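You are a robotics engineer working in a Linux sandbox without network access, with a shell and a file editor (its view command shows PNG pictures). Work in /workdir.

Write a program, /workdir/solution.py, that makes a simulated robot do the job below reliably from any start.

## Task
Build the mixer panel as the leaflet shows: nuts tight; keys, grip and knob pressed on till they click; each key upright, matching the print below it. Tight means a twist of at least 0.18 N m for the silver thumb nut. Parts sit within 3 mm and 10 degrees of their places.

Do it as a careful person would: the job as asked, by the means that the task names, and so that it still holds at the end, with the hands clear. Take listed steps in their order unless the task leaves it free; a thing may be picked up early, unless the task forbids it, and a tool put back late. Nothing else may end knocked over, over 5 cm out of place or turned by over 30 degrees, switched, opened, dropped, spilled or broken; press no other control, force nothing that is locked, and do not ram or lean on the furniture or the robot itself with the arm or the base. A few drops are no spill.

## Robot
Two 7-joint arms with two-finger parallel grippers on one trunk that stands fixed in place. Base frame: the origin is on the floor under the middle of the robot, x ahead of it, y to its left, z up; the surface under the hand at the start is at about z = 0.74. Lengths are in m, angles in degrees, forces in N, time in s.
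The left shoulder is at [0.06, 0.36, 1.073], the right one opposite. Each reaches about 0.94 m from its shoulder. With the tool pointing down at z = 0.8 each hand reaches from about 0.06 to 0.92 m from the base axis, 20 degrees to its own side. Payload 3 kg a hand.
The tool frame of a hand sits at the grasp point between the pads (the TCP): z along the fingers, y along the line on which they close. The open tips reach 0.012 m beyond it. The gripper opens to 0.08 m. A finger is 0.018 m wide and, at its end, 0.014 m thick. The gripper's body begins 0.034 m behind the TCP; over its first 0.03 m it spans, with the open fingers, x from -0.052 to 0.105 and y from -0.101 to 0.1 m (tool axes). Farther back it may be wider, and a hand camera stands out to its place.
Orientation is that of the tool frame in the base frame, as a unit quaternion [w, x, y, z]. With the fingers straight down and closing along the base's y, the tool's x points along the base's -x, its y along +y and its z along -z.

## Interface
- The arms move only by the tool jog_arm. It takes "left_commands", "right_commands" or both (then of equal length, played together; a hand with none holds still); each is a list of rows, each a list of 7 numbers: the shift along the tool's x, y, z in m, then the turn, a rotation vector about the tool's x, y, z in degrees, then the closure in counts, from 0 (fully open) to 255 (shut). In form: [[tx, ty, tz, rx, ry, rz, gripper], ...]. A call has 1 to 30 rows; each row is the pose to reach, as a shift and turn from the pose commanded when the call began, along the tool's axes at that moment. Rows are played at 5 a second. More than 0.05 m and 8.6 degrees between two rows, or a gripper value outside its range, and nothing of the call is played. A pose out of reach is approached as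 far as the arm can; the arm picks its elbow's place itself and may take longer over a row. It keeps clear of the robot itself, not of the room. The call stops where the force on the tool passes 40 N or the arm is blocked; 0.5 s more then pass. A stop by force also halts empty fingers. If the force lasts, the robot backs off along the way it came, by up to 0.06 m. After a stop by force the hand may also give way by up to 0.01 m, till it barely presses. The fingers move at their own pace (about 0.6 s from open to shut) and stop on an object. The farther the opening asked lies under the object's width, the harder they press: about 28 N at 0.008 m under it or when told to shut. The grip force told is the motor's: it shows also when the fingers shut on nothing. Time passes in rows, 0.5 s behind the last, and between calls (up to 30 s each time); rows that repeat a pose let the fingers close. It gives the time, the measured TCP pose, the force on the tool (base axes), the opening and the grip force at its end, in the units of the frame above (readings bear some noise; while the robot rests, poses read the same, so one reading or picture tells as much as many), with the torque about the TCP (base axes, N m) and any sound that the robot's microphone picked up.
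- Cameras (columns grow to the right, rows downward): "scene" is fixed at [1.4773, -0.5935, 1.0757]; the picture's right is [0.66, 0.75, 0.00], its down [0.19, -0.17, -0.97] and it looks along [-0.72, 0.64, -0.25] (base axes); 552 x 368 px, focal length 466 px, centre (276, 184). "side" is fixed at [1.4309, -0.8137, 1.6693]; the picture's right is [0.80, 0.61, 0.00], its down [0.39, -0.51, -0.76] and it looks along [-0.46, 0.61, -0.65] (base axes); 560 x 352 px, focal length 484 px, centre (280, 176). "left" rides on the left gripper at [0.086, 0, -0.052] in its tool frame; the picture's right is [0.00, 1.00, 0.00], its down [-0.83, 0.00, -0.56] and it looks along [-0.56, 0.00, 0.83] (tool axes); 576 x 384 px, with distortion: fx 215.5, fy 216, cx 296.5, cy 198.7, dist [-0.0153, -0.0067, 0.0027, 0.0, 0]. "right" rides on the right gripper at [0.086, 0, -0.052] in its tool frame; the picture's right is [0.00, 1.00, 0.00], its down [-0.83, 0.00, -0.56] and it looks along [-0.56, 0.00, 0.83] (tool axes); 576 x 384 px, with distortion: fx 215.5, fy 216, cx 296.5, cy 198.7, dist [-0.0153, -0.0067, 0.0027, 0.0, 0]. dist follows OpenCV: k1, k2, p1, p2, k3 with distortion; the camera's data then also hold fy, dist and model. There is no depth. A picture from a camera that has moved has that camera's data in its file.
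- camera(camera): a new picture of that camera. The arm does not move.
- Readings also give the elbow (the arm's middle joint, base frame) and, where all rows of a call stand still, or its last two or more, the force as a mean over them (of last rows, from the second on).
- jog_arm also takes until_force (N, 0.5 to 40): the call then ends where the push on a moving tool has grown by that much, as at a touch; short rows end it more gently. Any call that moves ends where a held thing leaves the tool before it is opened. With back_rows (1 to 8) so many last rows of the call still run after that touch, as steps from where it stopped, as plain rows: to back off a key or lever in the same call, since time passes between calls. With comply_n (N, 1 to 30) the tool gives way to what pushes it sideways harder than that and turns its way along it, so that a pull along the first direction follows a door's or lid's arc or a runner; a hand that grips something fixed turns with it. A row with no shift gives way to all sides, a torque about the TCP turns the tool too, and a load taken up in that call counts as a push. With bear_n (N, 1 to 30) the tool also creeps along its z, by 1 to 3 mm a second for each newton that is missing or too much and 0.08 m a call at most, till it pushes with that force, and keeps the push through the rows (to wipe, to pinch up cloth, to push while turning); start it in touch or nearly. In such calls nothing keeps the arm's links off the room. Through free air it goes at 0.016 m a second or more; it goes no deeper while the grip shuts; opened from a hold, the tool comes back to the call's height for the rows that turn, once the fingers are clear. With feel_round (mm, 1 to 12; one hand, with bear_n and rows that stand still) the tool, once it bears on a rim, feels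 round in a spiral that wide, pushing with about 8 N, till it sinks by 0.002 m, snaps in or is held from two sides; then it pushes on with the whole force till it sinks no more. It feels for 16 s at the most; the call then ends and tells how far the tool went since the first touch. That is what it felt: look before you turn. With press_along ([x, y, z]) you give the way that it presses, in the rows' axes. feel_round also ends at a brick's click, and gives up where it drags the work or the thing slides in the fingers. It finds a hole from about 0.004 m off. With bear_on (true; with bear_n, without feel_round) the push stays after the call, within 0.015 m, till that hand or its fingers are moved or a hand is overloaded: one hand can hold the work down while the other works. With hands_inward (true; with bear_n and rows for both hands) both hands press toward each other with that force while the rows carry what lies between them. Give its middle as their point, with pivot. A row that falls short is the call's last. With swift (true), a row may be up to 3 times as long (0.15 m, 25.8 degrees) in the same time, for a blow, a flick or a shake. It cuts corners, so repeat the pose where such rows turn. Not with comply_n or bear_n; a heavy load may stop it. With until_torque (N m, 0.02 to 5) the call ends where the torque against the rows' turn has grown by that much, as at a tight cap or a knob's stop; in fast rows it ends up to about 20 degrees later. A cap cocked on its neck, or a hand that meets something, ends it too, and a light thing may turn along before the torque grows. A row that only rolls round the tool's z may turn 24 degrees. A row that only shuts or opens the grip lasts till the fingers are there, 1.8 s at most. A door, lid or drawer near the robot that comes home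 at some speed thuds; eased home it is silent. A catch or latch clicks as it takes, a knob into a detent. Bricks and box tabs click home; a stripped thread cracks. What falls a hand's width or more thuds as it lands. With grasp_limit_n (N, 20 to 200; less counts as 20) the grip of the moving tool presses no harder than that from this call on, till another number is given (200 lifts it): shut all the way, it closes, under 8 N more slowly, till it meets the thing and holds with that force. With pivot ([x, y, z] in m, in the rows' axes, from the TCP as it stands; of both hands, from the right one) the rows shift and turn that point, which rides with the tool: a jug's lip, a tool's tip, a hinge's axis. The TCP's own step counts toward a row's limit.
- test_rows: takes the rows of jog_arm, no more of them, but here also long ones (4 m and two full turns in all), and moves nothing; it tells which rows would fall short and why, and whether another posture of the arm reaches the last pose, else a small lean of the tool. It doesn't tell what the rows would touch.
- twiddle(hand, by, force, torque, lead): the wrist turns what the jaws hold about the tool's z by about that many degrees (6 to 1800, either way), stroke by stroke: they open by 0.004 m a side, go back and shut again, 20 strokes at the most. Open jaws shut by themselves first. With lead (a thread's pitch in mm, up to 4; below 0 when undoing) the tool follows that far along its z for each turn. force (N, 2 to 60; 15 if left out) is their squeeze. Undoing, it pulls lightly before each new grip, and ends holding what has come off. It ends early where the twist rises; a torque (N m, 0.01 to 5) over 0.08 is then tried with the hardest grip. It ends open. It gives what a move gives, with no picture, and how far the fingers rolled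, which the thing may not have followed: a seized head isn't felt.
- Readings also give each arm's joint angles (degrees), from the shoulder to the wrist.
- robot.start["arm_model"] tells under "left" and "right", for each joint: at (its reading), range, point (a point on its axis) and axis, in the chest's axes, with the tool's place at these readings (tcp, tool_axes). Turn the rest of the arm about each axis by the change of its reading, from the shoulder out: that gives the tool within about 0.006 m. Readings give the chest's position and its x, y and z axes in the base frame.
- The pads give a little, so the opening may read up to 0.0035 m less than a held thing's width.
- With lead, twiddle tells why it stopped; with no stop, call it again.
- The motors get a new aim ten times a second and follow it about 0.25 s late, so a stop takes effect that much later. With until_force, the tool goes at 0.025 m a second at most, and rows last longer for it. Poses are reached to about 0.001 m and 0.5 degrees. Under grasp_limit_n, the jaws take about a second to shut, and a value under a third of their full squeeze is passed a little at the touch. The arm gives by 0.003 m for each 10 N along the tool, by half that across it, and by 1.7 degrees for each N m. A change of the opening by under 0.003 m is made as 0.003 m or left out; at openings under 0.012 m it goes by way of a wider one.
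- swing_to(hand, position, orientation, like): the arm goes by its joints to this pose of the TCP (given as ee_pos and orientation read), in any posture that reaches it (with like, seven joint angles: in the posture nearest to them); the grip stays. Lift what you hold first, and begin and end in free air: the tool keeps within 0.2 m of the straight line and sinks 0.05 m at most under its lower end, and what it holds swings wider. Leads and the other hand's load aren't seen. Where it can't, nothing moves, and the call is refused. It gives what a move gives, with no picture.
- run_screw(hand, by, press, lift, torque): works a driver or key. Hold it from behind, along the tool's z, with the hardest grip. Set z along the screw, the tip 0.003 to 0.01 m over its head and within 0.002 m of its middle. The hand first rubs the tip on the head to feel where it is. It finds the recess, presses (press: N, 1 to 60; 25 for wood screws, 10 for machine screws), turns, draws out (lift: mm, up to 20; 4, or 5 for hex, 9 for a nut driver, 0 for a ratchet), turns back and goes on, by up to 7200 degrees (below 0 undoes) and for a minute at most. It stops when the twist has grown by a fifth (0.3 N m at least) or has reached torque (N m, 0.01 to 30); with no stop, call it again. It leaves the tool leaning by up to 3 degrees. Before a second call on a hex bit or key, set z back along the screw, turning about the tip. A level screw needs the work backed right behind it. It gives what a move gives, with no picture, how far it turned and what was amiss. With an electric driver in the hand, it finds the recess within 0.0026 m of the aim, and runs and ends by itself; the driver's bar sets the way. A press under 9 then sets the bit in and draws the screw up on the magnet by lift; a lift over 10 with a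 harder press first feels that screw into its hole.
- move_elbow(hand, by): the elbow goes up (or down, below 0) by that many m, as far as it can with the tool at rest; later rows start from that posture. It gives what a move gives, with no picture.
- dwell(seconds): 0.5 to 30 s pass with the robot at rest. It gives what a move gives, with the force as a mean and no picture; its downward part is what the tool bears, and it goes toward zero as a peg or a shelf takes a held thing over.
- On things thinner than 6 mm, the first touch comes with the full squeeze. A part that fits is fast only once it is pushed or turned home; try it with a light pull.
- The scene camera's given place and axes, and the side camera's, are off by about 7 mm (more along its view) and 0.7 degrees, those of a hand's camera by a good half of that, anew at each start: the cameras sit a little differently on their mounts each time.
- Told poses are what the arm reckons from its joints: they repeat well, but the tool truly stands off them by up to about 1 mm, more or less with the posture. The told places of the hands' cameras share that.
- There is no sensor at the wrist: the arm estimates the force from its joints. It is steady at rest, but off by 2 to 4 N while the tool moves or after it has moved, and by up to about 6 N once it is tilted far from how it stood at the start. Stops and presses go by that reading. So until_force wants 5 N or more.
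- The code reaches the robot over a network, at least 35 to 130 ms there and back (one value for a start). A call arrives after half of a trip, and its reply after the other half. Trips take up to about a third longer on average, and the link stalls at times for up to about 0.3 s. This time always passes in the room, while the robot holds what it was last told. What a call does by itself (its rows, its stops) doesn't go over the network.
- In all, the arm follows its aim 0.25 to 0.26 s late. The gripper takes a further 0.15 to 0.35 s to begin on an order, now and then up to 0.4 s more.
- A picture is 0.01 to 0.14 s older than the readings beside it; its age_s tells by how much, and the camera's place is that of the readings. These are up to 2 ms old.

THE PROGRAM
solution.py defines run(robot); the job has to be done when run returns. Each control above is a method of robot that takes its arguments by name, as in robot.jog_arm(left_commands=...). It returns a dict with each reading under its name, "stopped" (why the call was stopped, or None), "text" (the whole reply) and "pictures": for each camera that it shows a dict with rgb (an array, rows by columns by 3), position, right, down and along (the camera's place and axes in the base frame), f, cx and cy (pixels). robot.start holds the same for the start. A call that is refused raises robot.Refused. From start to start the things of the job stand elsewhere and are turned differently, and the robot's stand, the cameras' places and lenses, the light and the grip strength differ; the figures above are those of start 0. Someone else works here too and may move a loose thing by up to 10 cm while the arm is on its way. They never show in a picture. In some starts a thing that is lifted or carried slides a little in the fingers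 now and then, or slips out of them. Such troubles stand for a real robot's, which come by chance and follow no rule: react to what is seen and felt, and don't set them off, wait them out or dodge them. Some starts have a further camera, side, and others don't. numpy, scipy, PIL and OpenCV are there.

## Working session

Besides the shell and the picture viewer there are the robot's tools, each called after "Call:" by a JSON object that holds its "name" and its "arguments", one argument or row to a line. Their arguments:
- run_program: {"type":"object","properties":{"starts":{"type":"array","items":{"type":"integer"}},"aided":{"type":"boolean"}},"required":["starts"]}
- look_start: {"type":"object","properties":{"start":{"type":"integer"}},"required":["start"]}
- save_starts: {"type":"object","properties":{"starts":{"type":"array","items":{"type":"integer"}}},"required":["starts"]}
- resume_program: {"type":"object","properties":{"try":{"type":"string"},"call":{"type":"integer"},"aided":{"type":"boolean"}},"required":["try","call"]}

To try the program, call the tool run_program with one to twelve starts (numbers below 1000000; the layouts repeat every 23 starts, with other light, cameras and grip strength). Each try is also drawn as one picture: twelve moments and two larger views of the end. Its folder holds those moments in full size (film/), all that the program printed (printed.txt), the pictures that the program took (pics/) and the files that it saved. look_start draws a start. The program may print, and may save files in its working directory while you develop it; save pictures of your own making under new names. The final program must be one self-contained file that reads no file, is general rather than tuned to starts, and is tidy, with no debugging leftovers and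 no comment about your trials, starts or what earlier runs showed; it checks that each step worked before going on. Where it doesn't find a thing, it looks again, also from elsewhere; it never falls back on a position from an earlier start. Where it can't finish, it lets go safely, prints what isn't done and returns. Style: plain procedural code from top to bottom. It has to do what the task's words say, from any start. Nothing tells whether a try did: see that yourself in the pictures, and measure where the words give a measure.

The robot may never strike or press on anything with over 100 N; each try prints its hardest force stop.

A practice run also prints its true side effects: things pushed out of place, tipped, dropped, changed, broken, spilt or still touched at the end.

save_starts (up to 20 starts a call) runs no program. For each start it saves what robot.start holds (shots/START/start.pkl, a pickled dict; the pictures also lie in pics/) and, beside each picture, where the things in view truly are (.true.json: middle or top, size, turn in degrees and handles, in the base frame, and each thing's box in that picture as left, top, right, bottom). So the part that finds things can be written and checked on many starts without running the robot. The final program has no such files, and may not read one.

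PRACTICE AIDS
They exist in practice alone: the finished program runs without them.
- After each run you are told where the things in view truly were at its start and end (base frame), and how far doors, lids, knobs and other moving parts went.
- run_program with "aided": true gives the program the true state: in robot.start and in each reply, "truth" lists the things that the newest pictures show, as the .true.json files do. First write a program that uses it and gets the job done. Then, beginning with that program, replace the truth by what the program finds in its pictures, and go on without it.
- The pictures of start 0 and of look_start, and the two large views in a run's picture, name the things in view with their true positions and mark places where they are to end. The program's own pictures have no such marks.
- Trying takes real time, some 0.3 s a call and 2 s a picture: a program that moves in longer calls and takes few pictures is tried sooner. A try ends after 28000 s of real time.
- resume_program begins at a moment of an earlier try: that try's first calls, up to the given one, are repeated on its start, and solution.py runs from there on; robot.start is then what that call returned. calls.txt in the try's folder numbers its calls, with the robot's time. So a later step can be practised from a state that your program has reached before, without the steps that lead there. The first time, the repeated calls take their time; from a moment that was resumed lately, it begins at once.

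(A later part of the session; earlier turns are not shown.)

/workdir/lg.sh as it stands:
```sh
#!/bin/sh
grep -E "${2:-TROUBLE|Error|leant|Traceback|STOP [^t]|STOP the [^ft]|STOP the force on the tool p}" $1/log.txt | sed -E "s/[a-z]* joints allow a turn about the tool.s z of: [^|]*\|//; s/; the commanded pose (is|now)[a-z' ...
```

Call:
{"name": "run_program", "arguments": {
  "starts": [33,42,35,39,26,28,24,25,30,32,37,43]
}}

```text
start 33: the program ran to its end; ended at 1353 s after 368 calls; force stops 0; side effects: none; picture: runs/024_start33/film.png
truly, at the start (base frame, m): panel chassis middle [0.715, 0.16, 0.76], turned 90.0 degrees; circuit board middle [0.785, -0.166, 0.763], turned -2.0 degrees; face plate middle [0.828, 0.533, 0.752], turned -114.0 degrees; silver thumb nut middle [0.596, 0.366, 0.748], turned 108.0 degrees; silver thumb nut middle [0.539, 0.116, 0.748], turned 37.0 degrees; silver thumb nut middle [0.647, 0.4, 0.748], turned -115.0 degrees; silver thumb nut middle [0.597, 0.494, 0.748], turned -92.0 degrees; red key cap middle [0.889, 0.057, 0.748], turned -29.0 degrees; red key cap middle [0.584, 0.11, 0.748], turned -159.0 degrees; red key cap middle [0.468, -0.139, 0.748], turned -13.0 degrees; red key cap middle [0.572, 0.259, 0.748], turned -43.0 degrees; green key cap middle [0.846, 0.139, 0.748], turned 50.0 degrees; green key cap middle [0.59, 0.026, 0.748], turned -11.0 degrees; green key cap middle [0.584, -0.1, 0.748], turned 159.0 degrees; green key cap middle [0.613, -0.053, 0.748], turned -11.0 degrees; white key cap middle [0.688, -0.047, 0.748], turned 3.0 degrees
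truly, at the end (base frame, m): panel chassis middle [0.692, 0.182, 0.76], turned 95.0 degrees; circuit board middle [0.693, 0.183, 0.781], turned 95.0 degrees; face plate middle [0.692, 0.182, 0.778], turned 95.0 degrees; silver thumb nut middle [0.761, 0.06, 0.777], turned 71.0 degrees; silver thumb nut middle [0.622, 0.304, 0.777], turned -93.0 degrees; silver thumb nut middle [0.646, 0.049, 0.777], turned -150.0 degrees; silver thumb nut middle [0.738, 0.314, 0.777], turned -134.0 degrees; red key cap middle [0.889, 0.057, 0.748], turned -29.0 degrees; red key cap middle [0.694, 0.125, 0.775], turned 95.0 degrees; red key cap middle [0.468, -0.139, 0.748], turned -13.0 degrees; red key cap middle [0.688, 0.188, 0.775], turned 96.0 degrees; green key cap middle [0.846, 0.139, 0.748], turned 50.0 degrees; green key cap middle [0.59, 0.026, 0.748], turned -11.0 degrees; green key cap middle [0.584, -0.1, 0.748], turned 159.0 degrees; green key cap middle [0.613, -0.053, 0.748], turned -11.0 degrees; white key cap middle [0.688, -0.047, 0.748], turned 3.0 degrees
no hand can bring the red 1 to its place
no hand can bring the red 1 to its place
no hand can bring the red 1 to its place
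no hand can bring the red 1 to its place
no hand can bring the red 1 to its place
giving up. Not done: pressing on a red part, pressing on a red part, pressing on a green part, pressing on a green part, pressing on a green part, pressing on a green part, pressing on a yellow part, pressing on a white part, pressing on a knob part, pressing on a grip part.
steps 10 calls 368

start 42: the program ran to its end; ended at 1710 s after 580 calls; force stops 0; side effects: none; picture: runs/024_start42/film.png
truly, at the start (base frame, m): panel chassis middle [0.488, -0.259, 0.76], turned 164.0 degrees; circuit board middle [0.494, 0.156, 0.763], turned -33.0 degrees; face plate middle [0.527, -0.562, 0.752], turned 152.0 degrees; silver thumb nut middle [0.682, -0.163, 0.748], turned 40.0 degrees; silver thumb nut middle [0.727, -0.285, 0.748], turned 8.0 degrees; silver thumb nut middle [0.771, -0.34, 0.748], turned -116.0 degrees; silver thumb nut middle [0.748, -0.608, 0.748], turned 61.0 degrees; red key cap middle [0.814, -0.145, 0.748], turned 175.0 degrees; red key cap middle [0.657, -0.01, 0.748], turned 141.0 degrees; red key cap middle [0.897, 0.135, 0.748], turned -83.0 degrees; red key cap middle [0.804, -0.09, 0.748], turned 118.0 degrees; green key cap middle [0.763, 0.128, 0.748], turned 169.0 degrees; green key cap middle [0.61, -0.055, 0.748], turned -28.0 degrees; green key cap middle [0.728, 0.017, 0.748], turned 0.0 degrees; green key cap middle [0.52, -0.016, 0.748], turned -80.0 degrees; white key cap middle [0.897, 0.07, 0.748], turned 112.0 degrees
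truly, at the end (base frame, m): panel chassis middle [0.487, -0.259, 0.76], turned 163.0 degrees; circuit board middle [0.487, -0.26, 0.781], turned 163.0 degrees; face plate middle [0.488, -0.26, 0.778], turned 163.0 degrees; silver thumb nut middle [0.627, -0.241, 0.777], turned 26.0 degrees; silver thumb nut middle [0.593, -0.352, 0.777], turned 21.0 degrees; silver thumb nut middle [0.382, -0.166, 0.777], turned -97.0 degrees; silver thumb nut middle [0.348, -0.277, 0.777], turned 96.0 degrees; red key cap middle [0.572, -0.29, 0.775], turned 163.0 degrees; red key cap middle [0.541, -0.281, 0.775], turned 163.0 degrees; red key cap middle [0.511, -0.272, 0.775], turned 163.0 degrees; red key cap middle [0.48, -0.262, 0.775], turned 163.0 degrees; green key cap middle [0.584, -0.252, 0.775], turned 163.0 degrees; green key cap middle [0.553, -0.243, 0.775], turned 162.0 degrees; green key cap middle [0.522, -0.233, 0.775], turned 163.0 degrees; green key cap middle [0.492, -0.224, 0.775], turned 162.0 degrees; white key cap middle [0.4, -0.238, 0.775], turned 162.0 degrees
no hand can bring the red 3 to its place
the green 4 does not click
steps 20 calls 580

start 35: the program ran to its end; ended at 288 s after 130 calls; force stops 0; side effects: none; picture: runs/024_start35/film.png
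truly, at the start (base frame, m): panel chassis middle [0.843, 0.074, 0.76], turned 79.0 degrees; circuit board middle [0.956, -0.282, 0.763], turned -100.0 degrees; face plate middle [0.917, 0.419, 0.752], turned -101.0 degrees; silver thumb nut middle [0.68, 0.353, 0.748], turned -3.0 degrees; silver thumb nut middle [0.666, 0.104, 0.748], turned 114.0 degrees; silver thumb nut middle [0.622, 0.169, 0.748], turned -25.0 degrees; silver thumb nut middle [0.687, 0.165, 0.748], turned -98.0 degrees; red key cap middle [0.756, -0.146, 0.748], turned 106.0 degrees; red key cap middle [0.785, -0.285, 0.748], turned 9.0 degrees; red key cap middle [0.59, -0.174, 0.748], turned -10.0 degrees; red key cap middle [0.693, -0.301, 0.748], turned -150.0 degrees; green key cap middle [0.762, -0.364, 0.748], turned -20.0 degrees; green key cap middle [0.677, -0.065, 0.748], turned -71.0 degrees; green key cap middle [0.692, -0.404, 0.748], turned -84.0 degrees; green key cap middle [0.61, 0.043, 0.748], turned -165.0 degrees; white key cap middle [0.671, -0.257, 0.748], turned -71.0 degrees
truly, at the end (base frame, m): panel chassis middle [0.843, 0.074, 0.76], turned 79.0 degrees; circuit board middle [0.956, -0.282, 0.763], turned -100.0 degrees; face plate middle [0.917, 0.419, 0.752], turned -101.0 degrees; silver thumb nut middle [0.68, 0.353, 0.748], turned -3.0 degrees; silver thumb nut middle [0.666, 0.104, 0.748], turned 114.0 degrees; silver thumb nut middle [0.622, 0.169, 0.748], turned -25.0 degrees; silver thumb nut middle [0.687, 0.165, 0.748], turned -98.0 degrees; red key cap middle [0.756, -0.146, 0.748], turned 106.0 degrees; red key cap middle [0.785, -0.285, 0.748], turned 9.0 degrees; red key cap middle [0.59, -0.174, 0.748], turned -10.0 degrees; red key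 cap middle [0.693, -0.301, 0.748], turned -150.0 degrees; green key cap middle [0.762, -0.364, 0.748], turned -20.0 degrees; green key cap middle [0.677, -0.065, 0.748], turned -71.0 degrees; green key cap middle [0.692, -0.404, 0.748], turned -84.0 degrees; green key cap middle [0.61, 0.043, 0.748], turned -165.0 degrees; white key cap middle [0.671, -0.257, 0.748], turned -71.0 degrees
the plate is not where it was
the plate is not where it was
the plate is not where it was
the plate is not where it was
the plate is not where it was
giving up. Not done: calibrating the cameras, placing the chassis, fitting the board, fitting the plate, tightening nut 1, tightening nut 2, tightening nut 3, tightening nut 4, pressing on a red part, pressing on a red part, pressing on a red part, pressing on a red part, pressing on a green part, pressing on a green part, pressing on a green part, pressing on a green part, pressing on a yellow part, pressing on a white part, pressing on a knob part, pressing on a grip part.
steps None calls 130

start 39: the program ran to its end; ended at 2334 s after 852 calls; force stops 0; side effects: none; picture: runs/024_start39/film.png
truly, at the start (base frame, m): panel chassis middle [0.889, 0.093, 0.76], turned -130.0 degrees; circuit board middle [0.953, -0.334, 0.763], turned -94.0 degrees; face plate middle [0.912, 0.467, 0.752], turned 106.0 degrees; silver thumb nut middle [0.641, 0.089, 0.748], turned 78.0 degrees; silver thumb nut middle [0.655, 0.343, 0.748], turned 93.0 degrees; silver thumb nut middle [0.662, 0.208, 0.748], turned 78.0 degrees; silver thumb nut middle [0.588, 0.414, 0.748], turned 98.0 degrees; red key cap middle [0.692, 0.08, 0.748], turned -144.0 degrees; red key cap middle [0.651, 0.043, 0.748], turned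 57.0 degrees; red key cap middle [0.737, -0.153, 0.748], turned 107.0 degrees; red key cap middle [0.702, -0.2, 0.748], turned 84.0 degrees; green key cap middle [0.623, -0.189, 0.748], turned 125.0 degrees; green key cap middle [0.73, -0.362, 0.748], turned 85.0 degrees; green key cap middle [0.701, -0.254, 0.748], turned 121.0 degrees; green key cap middle [0.779, -0.306, 0.748], turned -176.0 degrees; white key cap middle [0.587, -0.291, 0.748], turned 104.0 degrees
truly, at the end (base frame, m): panel chassis middle [0.709, 0.27, 0.76], turned -86.0 degrees; circuit board middle [0.71, 0.269, 0.781], turned -86.0 degrees; face plate middle [0.71, 0.27, 0.778], turned -86.0 degrees; silver thumb nut middle [0.757, 0.402, 0.777], turned 146.0 degrees; silver thumb nut middle [0.661, 0.138, 0.777], turned 65.0 degrees; silver thumb nut middle [0.777, 0.147, 0.777], turned 88.0 degrees; silver thumb nut middle [0.642, 0.393, 0.777], turned -94.0 degrees; red key cap middle [0.707, 0.359, 0.775], turned -86.0 degrees; red key cap middle [0.71, 0.328, 0.775], turned -85.0 degrees; red key cap middle [0.712, 0.296, 0.775], turned -86.0 degrees; red key cap middle [0.715, 0.264, 0.775], turned -85.0 degrees; green key cap middle [0.667, 0.356, 0.775], turned -86.0 degrees; green key cap middle [0.67, 0.324, 0.775], turned -86.0 degrees; green key cap middle [0.672, 0.293, 0.775], turned -86.0 degrees; green key cap middle [0.675, 0.261, 0.775], turned -86.0 degrees; white key cap middle [0.721, 0.18, 0.775], turned -86.0 degrees
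the chassis is not where it was
steps 20 calls 852

start 26: the program ran to its end; ended at 2110 s after 778 calls; force stops 0; side effects: none; picture: runs/024_start26/film.png
truly, at the start (base frame, m): panel chassis middle [0.823, -0.1, 0.76], turned -171.0 degrees; circuit board middle [0.916, -0.409, 0.763], turned -164.0 degrees; face plate middle [0.731, 0.305, 0.752], turned 114.0 degrees; silver thumb nut middle [0.586, 0.004, 0.748], turned -63.0 degrees; silver thumb nut middle [0.818, 0.045, 0.748], turned 127.0 degrees; silver thumb nut middle [0.69, 0.086, 0.748], turned 137.0 degrees; silver thumb nut middle [0.638, -0.009, 0.748], turned 99.0 degrees; red key cap middle [0.593, -0.232, 0.748], turned 16.0 degrees; red key cap middle [0.552, -0.335, 0.748], turned 52.0 degrees; red key cap middle [0.626, -0.187, 0.748], turned -49.0 degrees; red key cap middle [0.722, -0.466, 0.748], turned 2.0 degrees; green key cap middle [0.578, -0.084, 0.748], turned -19.0 degrees; green key cap middle [0.603, -0.276, 0.748], turned -30.0 degrees; green key cap middle [0.646, -0.316, 0.748], turned 9.0 degrees; green key cap middle [0.638, -0.123, 0.748], turned -134.0 degrees; white key cap middle [0.598, -0.454, 0.748], turned 89.0 degrees
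truly, at the end (base frame, m): panel chassis middle [0.705, -0.25, 0.76], turned -109.0 degrees; circuit board middle [0.706, -0.251, 0.781], turned -109.0 degrees; face plate middle [0.705, -0.251, 0.778], turned -109.0 degrees; silver thumb nut middle [0.719, -0.39, 0.777], turned 141.0 degrees; silver thumb nut middle [0.609, -0.353, 0.777], turned 46.0 degrees; silver thumb nut middle [0.801, -0.147, 0.777], turned 109.0 degrees; silver thumb nut middle [0.691, -0.11, 0.777], turned 79.0 degrees; red key cap middle [0.738, -0.167, 0.775], turned -108.0 degrees; red key cap middle [0.728, -0.197, 0.775], turned -109.0 degrees; red key cap middle [0.718, -0.228, 0.775], turned -109.0 degrees; red key cap middle [0.707, -0.258, 0.775], turned -108.0 degrees; green key cap middle [0.7, -0.154, 0.775], turned -108.0 degrees; green key cap middle [0.69, -0.185, 0.775], turned -108.0 degrees; green key cap middle [0.68, -0.215, 0.775], turned -109.0 degrees; green key cap middle [0.67, -0.245, 0.775], turned -108.0 degrees; white key cap middle [0.681, -0.338, 0.775], turned -108.0 degrees
a nut part is not where it was
steps 20 calls 778

start 28: the program ran to its end; ended at 2272 s after 831 calls; force stops 0; side effects: none; picture: runs/024_start28/film.png
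truly, at the start (base frame, m): panel chassis middle [0.907, 0.075, 0.76], turned 17.0 degrees; circuit board middle [0.933, -0.268, 0.763], turned 124.0 degrees; face plate middle [0.899, 0.412, 0.752], turned 107.0 degrees; silver thumb nut middle [0.693, 0.19, 0.748], turned -174.0 degrees; silver thumb nut middle [0.683, 0.136, 0.748], turned -152.0 degrees; silver thumb nut middle [0.694, -0.072, 0.748], turned 77.0 degrees; silver thumb nut middle [0.633, 0.372, 0.748], turned 36.0 degrees; red key cap middle [0.59, -0.304, 0.748], turned 134.0 degrees; red key cap middle [0.727, -0.428, 0.748], turned 7.0 degrees; red key cap middle [0.596, 0.063, 0.748], turned 136.0 degrees; red key cap middle [0.683, -0.167, 0.748], turned 178.0 degrees; green key cap middle [0.754, -0.08, 0.748], turned 122.0 degrees; green key cap middle [0.591, 0.14, 0.748], turned 166.0 degrees; green key cap middle [0.614, -0.202, 0.748], turned 137.0 degrees; green key cap middle [0.684, -0.346, 0.748], turned -61.0 degrees; white key cap middle [0.733, -0.122, 0.748], turned -143.0 degrees
truly, at the end (base frame, m): panel chassis middle [0.699, 0.17, 0.76], turned -86.0 degrees; circuit board middle [0.7, 0.171, 0.781], turned -86.0 degrees; face plate middle [0.699, 0.171, 0.778], turned -86.0 degrees; silver thumb nut middle [0.767, 0.047, 0.777], turned 163.0 degrees; silver thumb nut middle [0.651, 0.038, 0.777], turned -163.0 degrees; silver thumb nut middle [0.748, 0.302, 0.777], turned 86.0 degrees; silver thumb nut middle [0.632, 0.294, 0.777], turned 13.0 degrees; red key cap middle [0.698, 0.261, 0.775], turned -86.0 degrees; red key cap middle [0.7, 0.229, 0.775], turned -86.0 degrees; red key cap middle [0.702, 0.198, 0.775], turned -85.0 degrees; red key cap middle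 [0.705, 0.166, 0.775], turned -86.0 degrees; green key cap middle [0.658, 0.258, 0.775], turned -85.0 degrees; green key cap middle [0.66, 0.226, 0.775], turned -85.0 degrees; green key cap middle [0.662, 0.195, 0.775], turned -86.0 degrees; green key cap middle [0.665, 0.163, 0.775], turned -86.0 degrees; white key cap middle [0.711, 0.082, 0.775], turned -85.0 degrees
the nut is not between the fingers
the red 1 does not click
steps 20 calls 831

start 24: the program ran to its end; ended at 1834 s after 628 calls; force stops 0; side effects: none; picture: runs/024_start24/film.png
truly, at the start (base frame, m): panel chassis middle [0.767, 0.188, 0.76], turned 97.0 degrees; circuit board middle [0.804, -0.147, 0.763], turned 175.0 degrees; face plate middle [0.641, 0.55, 0.752], turned 97.0 degrees; silver thumb nut middle [0.488, 0.391, 0.748], turned -130.0 degrees; silver thumb nut middle [0.589, 0.123, 0.748], turned -40.0 degrees; silver thumb nut middle [0.639, 0.171, 0.748], turned 92.0 degrees; silver thumb nut middle [0.51, 0.469, 0.748], turned -81.0 degrees; red key cap middle [0.851, -0.021, 0.748], turned -96.0 degrees; red key cap middle [0.529, -0.3, 0.748], turned -154.0 degrees; red key cap middle [0.589, 0.332, 0.748], turned 11.0 degrees; red key cap middle [0.637, 0.249, 0.748], turned 158.0 degrees; green key cap middle [0.553, 0.047, 0.748], turned -117.0 degrees; green key cap middle [0.547, 0.187, 0.748], turned -53.0 degrees; green key cap middle [0.358, -0.046, 0.748], turned -170.0 degrees; green key cap middle [0.599, -0.135, 0.748], turned -172.0 degrees; white key cap middle [0.377, -0.082, 0.748], turned -6.0 degrees
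truly, at the end (base frame, m): panel chassis middle [0.718, 0.18, 0.76], turned 77.0 degrees; circuit board middle [0.719, 0.18, 0.781], turned 77.0 degrees; face plate middle [0.718, 0.18, 0.778], turned 77.0 degrees; silver thumb nut middle [0.634, 0.068, 0.777], turned -20.0 degrees; silver thumb nut middle [0.69, 0.317, 0.777], turned -38.0 degrees; silver thumb nut middle [0.747, 0.042, 0.777], turned 71.0 degrees; silver thumb nut middle [0.803, 0.292, 0.777], turned -108.0 degrees; red key cap middle [0.696, 0.094, 0.775], turned 77.0 degrees; red key cap middle [0.703, 0.125, 0.775], turned 77.0 degrees; red key cap middle [0.71, 0.156, 0.775], turned 77.0 degrees; red key cap middle [0.717, 0.187, 0.775], turned 77.0 degrees; green key cap middle [0.735, 0.085, 0.775], turned 77.0 degrees; green key cap middle [0.742, 0.116, 0.775], turned 77.0 degrees; green key cap middle [0.749, 0.147, 0.775], turned 77.0 degrees; green key cap middle [0.756, 0.178, 0.775], turned 77.0 degrees; white key cap middle [0.735, 0.269, 0.775], turned 77.0 degrees
steps 20 calls 628

start 25: the program ran to its end; ended at 2347 s after 854 calls; force stops 0; side effects: none; picture: runs/024_start25/film.png
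truly, at the start (base frame, m): panel chassis middle [0.857, 0.009, 0.76], turned -176.0 degrees; circuit board middle [0.901, -0.305, 0.763], turned 82.0 degrees; face plate middle [0.908, 0.339, 0.752], turned -157.0 degrees; silver thumb nut middle [0.583, 0.085, 0.748], turned 30.0 degrees; silver thumb nut middle [0.665, 0.247, 0.748], turned 12.0 degrees; silver thumb nut middle [0.637, 0.327, 0.748], turned 20.0 degrees; silver thumb nut middle [0.529, 0.312, 0.748], turned 127.0 degrees; red key cap middle [0.722, -0.189, 0.748], turned 74.0 degrees; red key cap middle [0.61, -0.373, 0.748], turned -79.0 degrees; red key cap middle [0.652, -0.286, 0.748], turned 162.0 degrees; red key cap middle [0.795, -0.128, 0.748], turned -69.0 degrees; green key cap middle [0.58, -0.188, 0.748], turned 120.0 degrees; green key cap middle [0.626, -0.472, 0.748], turned -62.0 degrees; green key cap middle [0.72, -0.118, 0.748], turned 89.0 degrees; green key cap middle [0.655, -0.358, 0.748], turned 149.0 degrees; white key cap middle [0.603, -0.042, 0.748], turned 39.0 degrees
truly, at the end (base frame, m): panel chassis middle [0.695, 0.031, 0.76], turned -95.0 degrees; circuit board middle [0.695, 0.032, 0.781], turned -95.0 degrees; face plate middle [0.694, 0.031, 0.778], turned -95.0 degrees; silver thumb nut middle [0.649, 0.164, 0.777], turned -108.0 degrees; silver thumb nut middle [0.765, 0.154, 0.777], turned -14.0 degrees; silver thumb nut middle [0.626, -0.091, 0.777], turned -26.0 degrees; silver thumb nut middle [0.741, -0.101, 0.777], turned -84.0 degrees; red key cap middle [0.707, 0.121, 0.775], turned -96.0 degrees; red key cap middle [0.705, 0.089, 0.775], turned -95.0 degrees; red key cap middle [0.702, 0.057, 0.775], turned -95.0 degrees; red key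 cap middle [0.699, 0.025, 0.775], turned -96.0 degrees; green key cap middle [0.668, 0.124, 0.775], turned -95.0 degrees; green key cap middle [0.665, 0.093, 0.775], turned -96.0 degrees; green key cap middle [0.662, 0.061, 0.775], turned -95.0 degrees; green key cap middle [0.659, 0.029, 0.775], turned -95.0 degrees; white key cap middle [0.691, -0.058, 0.775], turned -95.0 degrees
the nut has left the fingers
the right hand was stopped on its way: stopped in row 17 (right hand): the held thing left the tool; the commanded pose is now the measured one
steps 20 calls 854

start 30: the program ran to its end; ended at 268 s after 117 calls; force stops 0; side effects: none; picture: runs/024_start30/film.png
truly, at the start (base frame, m): panel chassis middle [0.669, 0.006, 0.76], turned 84.0 degrees; circuit board middle [0.783, -0.414, 0.763], turned 2.0 degrees; face plate middle [0.823, 0.406, 0.752], turned -19.0 degrees; silver thumb nut middle [0.621, 0.243, 0.748], turned 20.0 degrees; silver thumb nut middle [0.48, 0.196, 0.748], turned 152.0 degrees; silver thumb nut middle [0.583, 0.345, 0.748], turned -170.0 degrees; silver thumb nut middle [0.473, 0.021, 0.748], turned -94.0 degrees; red key cap middle [0.612, -0.186, 0.748], turned 127.0 degrees; red key cap middle [0.692, -0.245, 0.748], turned -100.0 degrees; red key cap middle [0.516, -0.117, 0.748], turned 108.0 degrees; red key cap middle [0.526, -0.256, 0.748], turned 2.0 degrees; green key cap middle [0.482, -0.368, 0.748], turned 118.0 degrees; green key cap middle [0.461, -0.119, 0.748], turned 166.0 degrees; green key cap middle [0.489, -0.044, 0.748], turned 30.0 degrees; green key cap middle [0.529, -0.53, 0.748], turned 54.0 degrees; white key cap middle [0.481, -0.327, 0.748], turned -45.0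 degrees
truly, at the end (base frame, m): panel chassis middle [0.669, 0.006, 0.76], turned 84.0 degrees; circuit board middle [0.783, -0.414, 0.763], turned 2.0 degrees; face plate middle [0.823, 0.406, 0.752], turned -19.0 degrees; silver thumb nut middle [0.621, 0.243, 0.748], turned 20.0 degrees; silver thumb nut middle [0.48, 0.196, 0.748], turned 152.0 degrees; silver thumb nut middle [0.583, 0.345, 0.748], turned -170.0 degrees; silver thumb nut middle [0.473, 0.021, 0.748], turned -94.0 degrees; red key cap middle [0.612, -0.186, 0.748], turned 127.0 degrees; red key cap middle [0.692, -0.245, 0.748], turned -100.0 degrees; red key cap middle [0.516, -0.117, 0.748], turned 108.0 degrees; red key cap middle [0.526, -0.256, 0.748], turned 2.0 degrees; green key cap middle [0.482, -0.368, 0.748], turned 118.0 degrees; green key cap middle [0.461, -0.119, 0.748], turned 166.0 degrees; green key cap middle [0.489, -0.044, 0.748], turned 30.0 degrees; green key cap middle [0.529, -0.53, 0.748], turned 54.0 degrees; white key cap middle [0.481, -0.327, 0.748], turned -45.0 degrees
the chassis is not where it was
the chassis is not where it was
the chassis is not where it was
the chassis is not where it was
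the chassis is not where it was
the chassis is not where it was
giving up. Not done: fitting the board, fitting the plate, tightening nut 1, tightening nut 2, tightening nut 3, tightening nut 4, pressing on a red part, pressing on a red part, pressing on a red part, pressing on a red part, pressing on a green part, pressing on a green part, pressing on a green part, pressing on a green part, pressing on a yellow part, pressing on a white part, pressing on a knob part, pressing on a grip part.
steps 2 calls 117

start 32: the program ran to its end; ended at 1965 s after 686 calls; force stops 0; side effects: none; picture: runs/024_start32/film.png
truly, at the start (base frame, m): panel chassis middle [0.789, 0.053, 0.76], turned -175.0 degrees; circuit board middle [0.923, -0.308, 0.763], turned 81.0 degrees; face plate middle [0.849, 0.343, 0.752], turned 79.0 degrees; silver thumb nut middle [0.706, 0.33, 0.748], turned 131.0 degrees; silver thumb nut middle [0.532, 0.327, 0.748], turned 91.0 degrees; silver thumb nut middle [0.616, 0.215, 0.748], turned 177.0 degrees; silver thumb nut middle [0.706, 0.189, 0.748], turned -28.0 degrees; red key cap middle [0.666, -0.191, 0.748], turned 77.0 degrees; red key cap middle [0.64, -0.442, 0.748], turned 108.0 degrees; red key cap middle [0.679, -0.139, 0.748], turned 178.0 degrees; red key cap middle [0.753, -0.089, 0.748], turned -136.0 degrees; green key cap middle [0.471, -0.192, 0.748], turned -69.0 degrees; green key cap middle [0.832, -0.095, 0.748], turned -123.0 degrees; green key cap middle [0.606, -0.309, 0.748], turned -33.0 degrees; green key cap middle [0.543, -0.191, 0.748], turned 106.0 degrees; white key cap middle [0.703, -0.091, 0.748], turned 177.0 degrees
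truly, at the end (base frame, m): panel chassis middle [0.697, 0.016, 0.76], turned -105.0 degrees; circuit board middle [0.697, 0.015, 0.781], turned -105.0 degrees; face plate middle [0.697, 0.015, 0.778], turned -105.0 degrees; silver thumb nut middle [0.607, -0.092, 0.777], turned 73.0 degrees; silver thumb nut middle [0.719, -0.123, 0.777], turned -59.0 degrees; silver thumb nut middle [0.674, 0.155, 0.777], turned 172.0 degrees; silver thumb nut middle [0.786, 0.124, 0.777], turned -50.0 degrees; red key cap middle [0.725, 0.101, 0.775], turned -106.0 degrees; red key cap middle [0.716, 0.07, 0.775], turned -106.0 degrees; red key cap middle [0.708, 0.039, 0.775], turned -106.0 degrees; red key cap middle [0.7, 0.008, 0.775], turned -105.0 degrees; green key cap middle [0.686, 0.111, 0.775], turned -105.0 degrees; green key cap middle [0.678, 0.08, 0.775], turned -105.0 degrees; green key cap middle [0.669, 0.049, 0.775], turned -105.0 degrees; green key cap middle [0.661, 0.019, 0.775], turned -106.0 degrees; white key cap middle [0.678, -0.073, 0.775], turned -106.0 degrees
steps 20 calls 686

start 37: the program ran to its end; ended at 1755 s after 569 calls; force stops 0; side effects: none; picture: runs/024_start37/film.png
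truly, at the start (base frame, m): panel chassis middle [0.549, -0.137, 0.76], turned 162.0 degrees; circuit board middle [0.53, 0.07, 0.763], turned 2.0 degrees; face plate middle [0.568, -0.629, 0.752], turned -140.0 degrees; silver thumb nut middle [0.734, -0.316, 0.748], turned 63.0 degrees; silver thumb nut middle [0.466, -0.339, 0.748], turned -156.0 degrees; silver thumb nut middle [0.812, -0.225, 0.748], turned -11.0 degrees; silver thumb nut middle [0.615, -0.33, 0.748], turned -83.0 degrees; red key cap middle [0.764, 0.33, 0.748], turned -148.0 degrees; red key cap middle [0.638, 0.342, 0.748], turned 7.0 degrees; red key cap middle [0.771, 0.011, 0.748], turned -139.0 degrees; red key cap middle [0.797, -0.063, 0.748], turned -125.0 degrees; green key cap middle [0.702, 0.054, 0.748], turned -11.0 degrees; green key cap middle [0.74, 0.179, 0.748], turned -3.0 degrees; green key cap middle [0.737, 0.218, 0.748], turned -88.0 degrees; green key cap middle [0.513, 0.192, 0.748], turned -134.0 degrees; white key cap middle [0.855, 0.106, 0.748], turned 7.0 degrees
truly, at the end (base frame, m): panel chassis middle [0.546, -0.14, 0.76], turned 163.0 degrees; circuit board middle [0.546, -0.141, 0.781], turned 163.0 degrees; face plate middle [0.546, -0.14, 0.778], turned 163.0 degrees; silver thumb nut middle [0.441, -0.047, 0.777], turned 102.0 degrees; silver thumb nut middle [0.651, -0.233, 0.777], turned -158.0 degrees; silver thumb nut middle [0.407, -0.158, 0.777], turned -9.0 degrees; silver thumb nut middle [0.685, -0.122, 0.777], turned -57.0 degrees; red key cap middle [0.631, -0.171, 0.775], turned 163.0 degrees; red key cap middle [0.6, -0.161, 0.775], turned 163.0 degrees; red key cap middle [0.57, -0.152, 0.775], turned 163.0 degrees; red key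 cap middle [0.539, -0.143, 0.775], turned 163.0 degrees; green key cap middle [0.643, -0.132, 0.775], turned 163.0 degrees; green key cap middle [0.612, -0.123, 0.775], turned 163.0 degrees; green key cap middle [0.582, -0.114, 0.775], turned 163.0 degrees; green key cap middle [0.551, -0.104, 0.775], turned 163.0 degrees; white key cap middle [0.459, -0.118, 0.775], turned 163.0 degrees
the right hand was stopped on its way: stopped in row 6 (right hand): the held thing left the tool; the commanded pose is now the measured one
a nut part is not where it was
steps 20 calls 569

start 43: the program ran to its end; ended at 2118 s after 757 calls; force stops 0; side effects: none; picture: runs/024_start43/film.png
truly, at the start (base frame, m): panel chassis middle [0.874, 0.154, 0.76], turned -152.0 degrees; circuit board middle [0.862, -0.166, 0.763], turned -93.0 degrees; face plate middle [0.862, 0.516, 0.752], turned -114.0 degrees; silver thumb nut middle [0.591, 0.595, 0.748], turned -115.0 degrees; silver thumb nut middle [0.666, 0.305, 0.748], turned 99.0 degrees; silver thumb nut middle [0.662, 0.251, 0.748], turned 50.0 degrees; silver thumb nut middle [0.637, 0.126, 0.748], turned -125.0 degrees; red key cap middle [0.701, -0.198, 0.748], turned 140.0 degrees; red key cap middle [0.589, -0.088, 0.748], turned -160.0 degrees; red key cap middle [0.562, 0.026, 0.748], turned -41.0 degrees; red key cap middle [0.68, 0.076, 0.748], turned -47.0 degrees; green key cap middle [0.638, -0.204, 0.748], turned 118.0 degrees; green key cap middle [0.467, -0.12, 0.748], turned 127.0 degrees; green key cap middle [0.629, -0.253, 0.748], turned 50.0 degrees; green key cap middle [0.567, 0.085, 0.748], turned 147.0 degrees; white key cap middle [0.704, -0.103, 0.748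], turned 103.0 degrees
truly, at the end (base frame, m): panel chassis middle [0.722, 0.117, 0.76], turned -104.0 degrees; circuit board middle [0.723, 0.117, 0.781], turned -104.0 degrees; face plate middle [0.722, 0.116, 0.778], turned -104.0 degrees; silver thumb nut middle [0.748, -0.021, 0.777], turned 161.0 degrees; silver thumb nut middle [0.696, 0.255, 0.777], turned 82.0 degrees; silver thumb nut middle [0.635, 0.006, 0.777], turned -154.0 degrees; silver thumb nut middle [0.808, 0.227, 0.777], turned -138.0 degrees; red key cap middle [0.748, 0.203, 0.775], turned -104.0 degrees; red key cap middle [0.74, 0.172, 0.775], turned -104.0 degrees; red key cap middle [0.733, 0.141, 0.775], turned -104.0 degrees; red key cap middle [0.725, 0.11, 0.775], turned -104.0 degrees; green key cap middle [0.709, 0.213, 0.775], turned -104.0 degrees; green key cap middle [0.701, 0.181, 0.775], turned -104.0 degrees; green key cap middle [0.694, 0.15, 0.775], turned -104.0 degrees; green key cap middle [0.686, 0.119, 0.775], turned -104.0 degrees; white key cap middle [0.706, 0.028, 0.775], turned -104.0 degrees
something is in the way at the red 3
no hand can bring the green 2 to its place
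steps 20 calls 757
```

```bash
cd /workdir; grep -c LEANT runs/024*/log.txt | tr '\n' ' '; grep -c swing_to runs/024*/log.txt | tr '\n' ' '; echo; ./lg.sh runs/024_start30 'TROUBLE|>> meas|camera.*insp|DONE' 170 | head -20; ./lg.sh runs/024_start35 'TROUBLE|camera.*calib' 150 | head -9; grep -n "def solve_mount" -A32 src/c_large.py; grep -n "def fit_edges" -A32 src/c_large.py;  grep -n "def edge_points\|def find_edges\|def seek" -A28 src/c_large.py
```

```text
runs/024_start24/log.txt:0 runs/024_start25/log.txt:0 runs/024_start26/log.txt:0 runs/024_start28/log.txt:0 runs/024_start30/log.txt:0 runs/024_start32/log.txt:0 runs/024_start33/log.txt:0 runs/024_start35/log.txt:0 runs/024_start37/log.txt:0 runs/024_start39/log.txt:0 runs/024_start42/log.txt:0 runs/024_start43/log.txt:0 runs/024_start24/log.txt:10 runs/024_start25/log.txt:18 runs/024_start26/log.txt:20 runs/024_start28/log.txt:17 runs/024_start30/log.txt:0 runs/024_start32/log.txt:13 runs/024_start33/log.txt:7 runs/024_start35/log.txt:0 runs/024_start37/log.txt:1 runs/024_start39/log.txt:33 runs/024_start42/log.txt:1 runs/024_start43/log.txt:21 
[45 85s] DONE survey ()
[47 96s] camera right place_chassis/inspect_panel/look_from/look
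[47 96s] TROUBLE the chassis is not where it was place_chassis/inspect_panel/measure_panel/measure_large
[58 122s] camera left place_chassis/inspect_panel/look_from/look
[58 122s] >> measure_large ('chassis', '[668.3, 6.0, 740.0] y83.8 t0.0') 1.2s
[58 122s] >> measure_panel [668.3, 6.0, 740.0] y83.8 t0.0 1.2s
[62 132s] DONE place_chassis ()
[65 142s] camera right fit_flat/inspect/look_from/look
[65 142s] >> measure_large ('board', '[780.6, -412.8, 740.0] y2.1 t0.0') 1.9s
[67 148s] camera right fit_flat/inspect_panel/look_from/look
[67 148s] TROUBLE the chassis is not where it was fit_flat/inspect_panel/measure_panel/measure_large
[79 177s] camera right fit_flat/inspect_panel/look_from/look
[79 177s] TROUBLE the chassis is not where it was fit_flat/inspect_panel/measure_panel/measure_large
[91 205s] camera right fit_flat/inspect_panel/look_from/look
[91 205s] TROUBLE the chassis is not where it was fit_flat/inspect_panel/measure_panel/measure_large
[103 233s] camera right fit_flat/inspect_panel/look_from/look
[103 233s] TROUBLE the chassis is not where it was fit_flat/inspect_panel/measure_panel/measure_large
[115 261s] camera right fit_flat/inspect_panel/look_from/look
[115 261s] TROUBLE the chassis is not where it was fit_flat/inspect_panel/measure_panel/measure_large
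[115 261s] TROUBLE giving up. Not done: fitting the board, fitting the plate, tightening nut 1, tightening nut 2, tightening nut 3, tightening nut 4, pressing on a red pa
[14 28s] camera right survey/calibrate/look_from/look
[16 31s] camera right survey/calibrate/look_from/look
[18 36s] camera right survey/calibrate/look_from/look
[20 38s] camera right survey/calibrate/look_from/look
[22 40s] camera right survey/calibrate/look_from/look
[24 44s] camera right survey/calibrate/look_from/look
[28 56s] camera left survey/calibrate/look_from/look
[30 62s] camera left survey/calibrate/look_from/look
[32 65s] camera left survey/calibrate/look_from/look
243:def solve_mount(views, name, pose):
244-    """A camera's true place in its told one, from several pictures of a part that lies flat on the table."""
245-    sightings = []
246-    for view in views:
247-        seen, share, certainty = fit_edges([view], EDGES[name], pose, (10, 8, 5, 3, 2, 1.5), range(6))
248-        if share > 0.5:
249-            relative = inverse(view["camera"]) @ seen
250-            lever = np.stack([difference(relative, nudged(np.eye(4), 1e-6 * k) @ relative) / 1e-6 for k in np.eye(6)], 1)
251-            spread = 0.09 * np.linalg.inv(certainty) + lever @ np.diag([0.0003 ** 2] * 3 + [0.001 ** 2] * 3) @ lever.T
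252-            sightings.append((view["told"], relative, np.linalg.cholesky(np.linalg.inv(spread)).T))
253-    if len(sightings) < 4:
254-        return None
255-
256-    def misses(values):
257-        part = nudged(pose, values[6:])
258-        return np.concatenate([weight @ difference(nudged(told, values[:6]) @ relative, part)
259-                               for told, relative, weight in sightings]
260-                              + [values[:3] / 0.006, values[3:6] / 0.015, values[8:11] / [0.0004, 0.002, 0.002]])
261-    return least_squares(misses, np.zeros(12), loss="soft_l1", x_scale=0.001).x[:6]
209:def fit_edges(views, model, pose, reaches=(8, 5, 3, 2, 1.5), freedom=(0, 1, 5), slack=0.01, least=0.25):
210-    """The pose that lays a model on the edges in the pictures, the share of edges met, and the pose's certainty.
211-
212-    The share is that of the edges in sight, but of no less than the least share of all.
213-    """
214-    freedom = list(freedom)
215-    prior = np.diag(np.array([1, 1, 1, 0.02, 0.02, 0.02])[freedom] / slack ** 2)
216-    for reach in reaches:
217-        found = [find_edges(view, pose, model, reach) for view in views]
218-
219-        def misses(at):
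220-            return np.concatenate([((project(view, apply(at, model[shown, :3])) - pixels[shown]) * across[shown]).sum(1)
221-                                   for view, (pixels, across, shown, _) in zip(views, found)])
222-        for _ in range(3):
223-            miss = misses(pose)
224-            slopes = np.stack([(misses(nudged(pose, 1e-5 * np.eye(6)[k])) - miss) / 1e-5 for k in freedom], 1)
225-            weights = 1 / (1 + (miss / (reach / 5)) ** 2)
226-            certainty = slopes.T @ (slopes * weights[:, None]) + prior
227-            step = np.zeros(6)
228-            step[freedom] = -np.linalg.solve(certainty, slopes.T @ (weights * miss))
229-            pose = nudged(pose, step)
230-    met, lengthwise = np.abs(misses(pose)) < 0.7, np.abs(model[:, 3]) > np.abs(model[:, 4])
231-    shares = [(met[np.concatenate([group[entry[2]] for entry in found])].sum() + 1)
232-              / (max(sum(entry[3][group].sum() for entry in found), least * group.sum()) + 1)
233-              for group in (np.ones(len(model), bool), lengthwise, ~lengthwise)]
234-    return pose, min(shares[0], 1.5 * min(shares[1:])), certainty
235-
236-
237-def difference(first, second):
238-    """The step that nudges the first pose into the second."""
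239-    step = inverse(first) @ second
240-    return np.r_[step[:3, 3], cv2.Rodrigues(step[:3, :3])[0].ravel()]
241-
190:def find_edges(view, pose, model, reach):
191-    """For each edge point of a model: the pixel of the edge nearby, the way across it, and whether it shows."""
192-    pixels = project(view, apply(pose, model[:, :3]))
193-    along = unit(project(view, apply(pose, model[:, :3] + 1e-4 * model[:, 3:6])) - pixels)
194-    across = np.c_[along[:, 1], -along[:, 0]]
195-    steps = np.arange(-reach - 1.5, reach + 1.6, 0.5)
196-    profile = sum(lookup(view["smooth"], (pixels + side * along)[:, None] + steps[:, None] * across[:, None])
197-                  for side in (-0.8, 0, 0.8)) / 3
198-    profile = np.einsum("nsc,nc->ns", profile, model[:, 6:])
199-    rise, steps = profile[:, 2:] - profile[:, :-2], steps[1:-1]
200-    peaks = (rise[:, 1:-1] >= rise[:, :-2]) & (rise[:, 1:-1] >= rise[:, 2:])
201-    merit = rise[:, 1:-1] * peaks * np.exp(-0.5 * (steps[1:-1] / reach) ** 2)
202-    rows, best = np.arange(len(model)), np.argmax(merit, 1) + 1
203-    before, peak, after = (rise[rows, best + k] for k in (-1, 0, 1))
204-    offset = steps[best] + 0.25 * np.clip((before - after) / np.minimum(before - 2 * peak + after, -1e-6), -2, 2)
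205-    in_sight = np.all([lookup(view["free"], pixels + k * across) > 0.99 for k in (-3, 0, 3)], 0)
206-    return pixels + offset[:, None] * across, across, in_sight & (merit.max(1) > 0) & (peak > 3), in_sight
207-
208-
209-def fit_edges(views, model, pose, reaches=(8, 5, 3, 2, 1.5), freedom=(0, 1, 5), slack=0.01, least=0.25):
210-    """The pose that lays a model on the edges in the pictures, the share of edges met, and the pose's certainty.
211-
212-    The share is that of the edges in sight, but of no less than the least share of all.
213-    """
214-    freedom = list(freedom)
215-    prior = np.diag(np.array([1, 1, 1, 0.02, 0.02, 0.02])[freedom] / slack ** 2)
216-    for reach in reaches:
217-        found = [find_edges(view, pose, model, reach) for view in views]
218-
```

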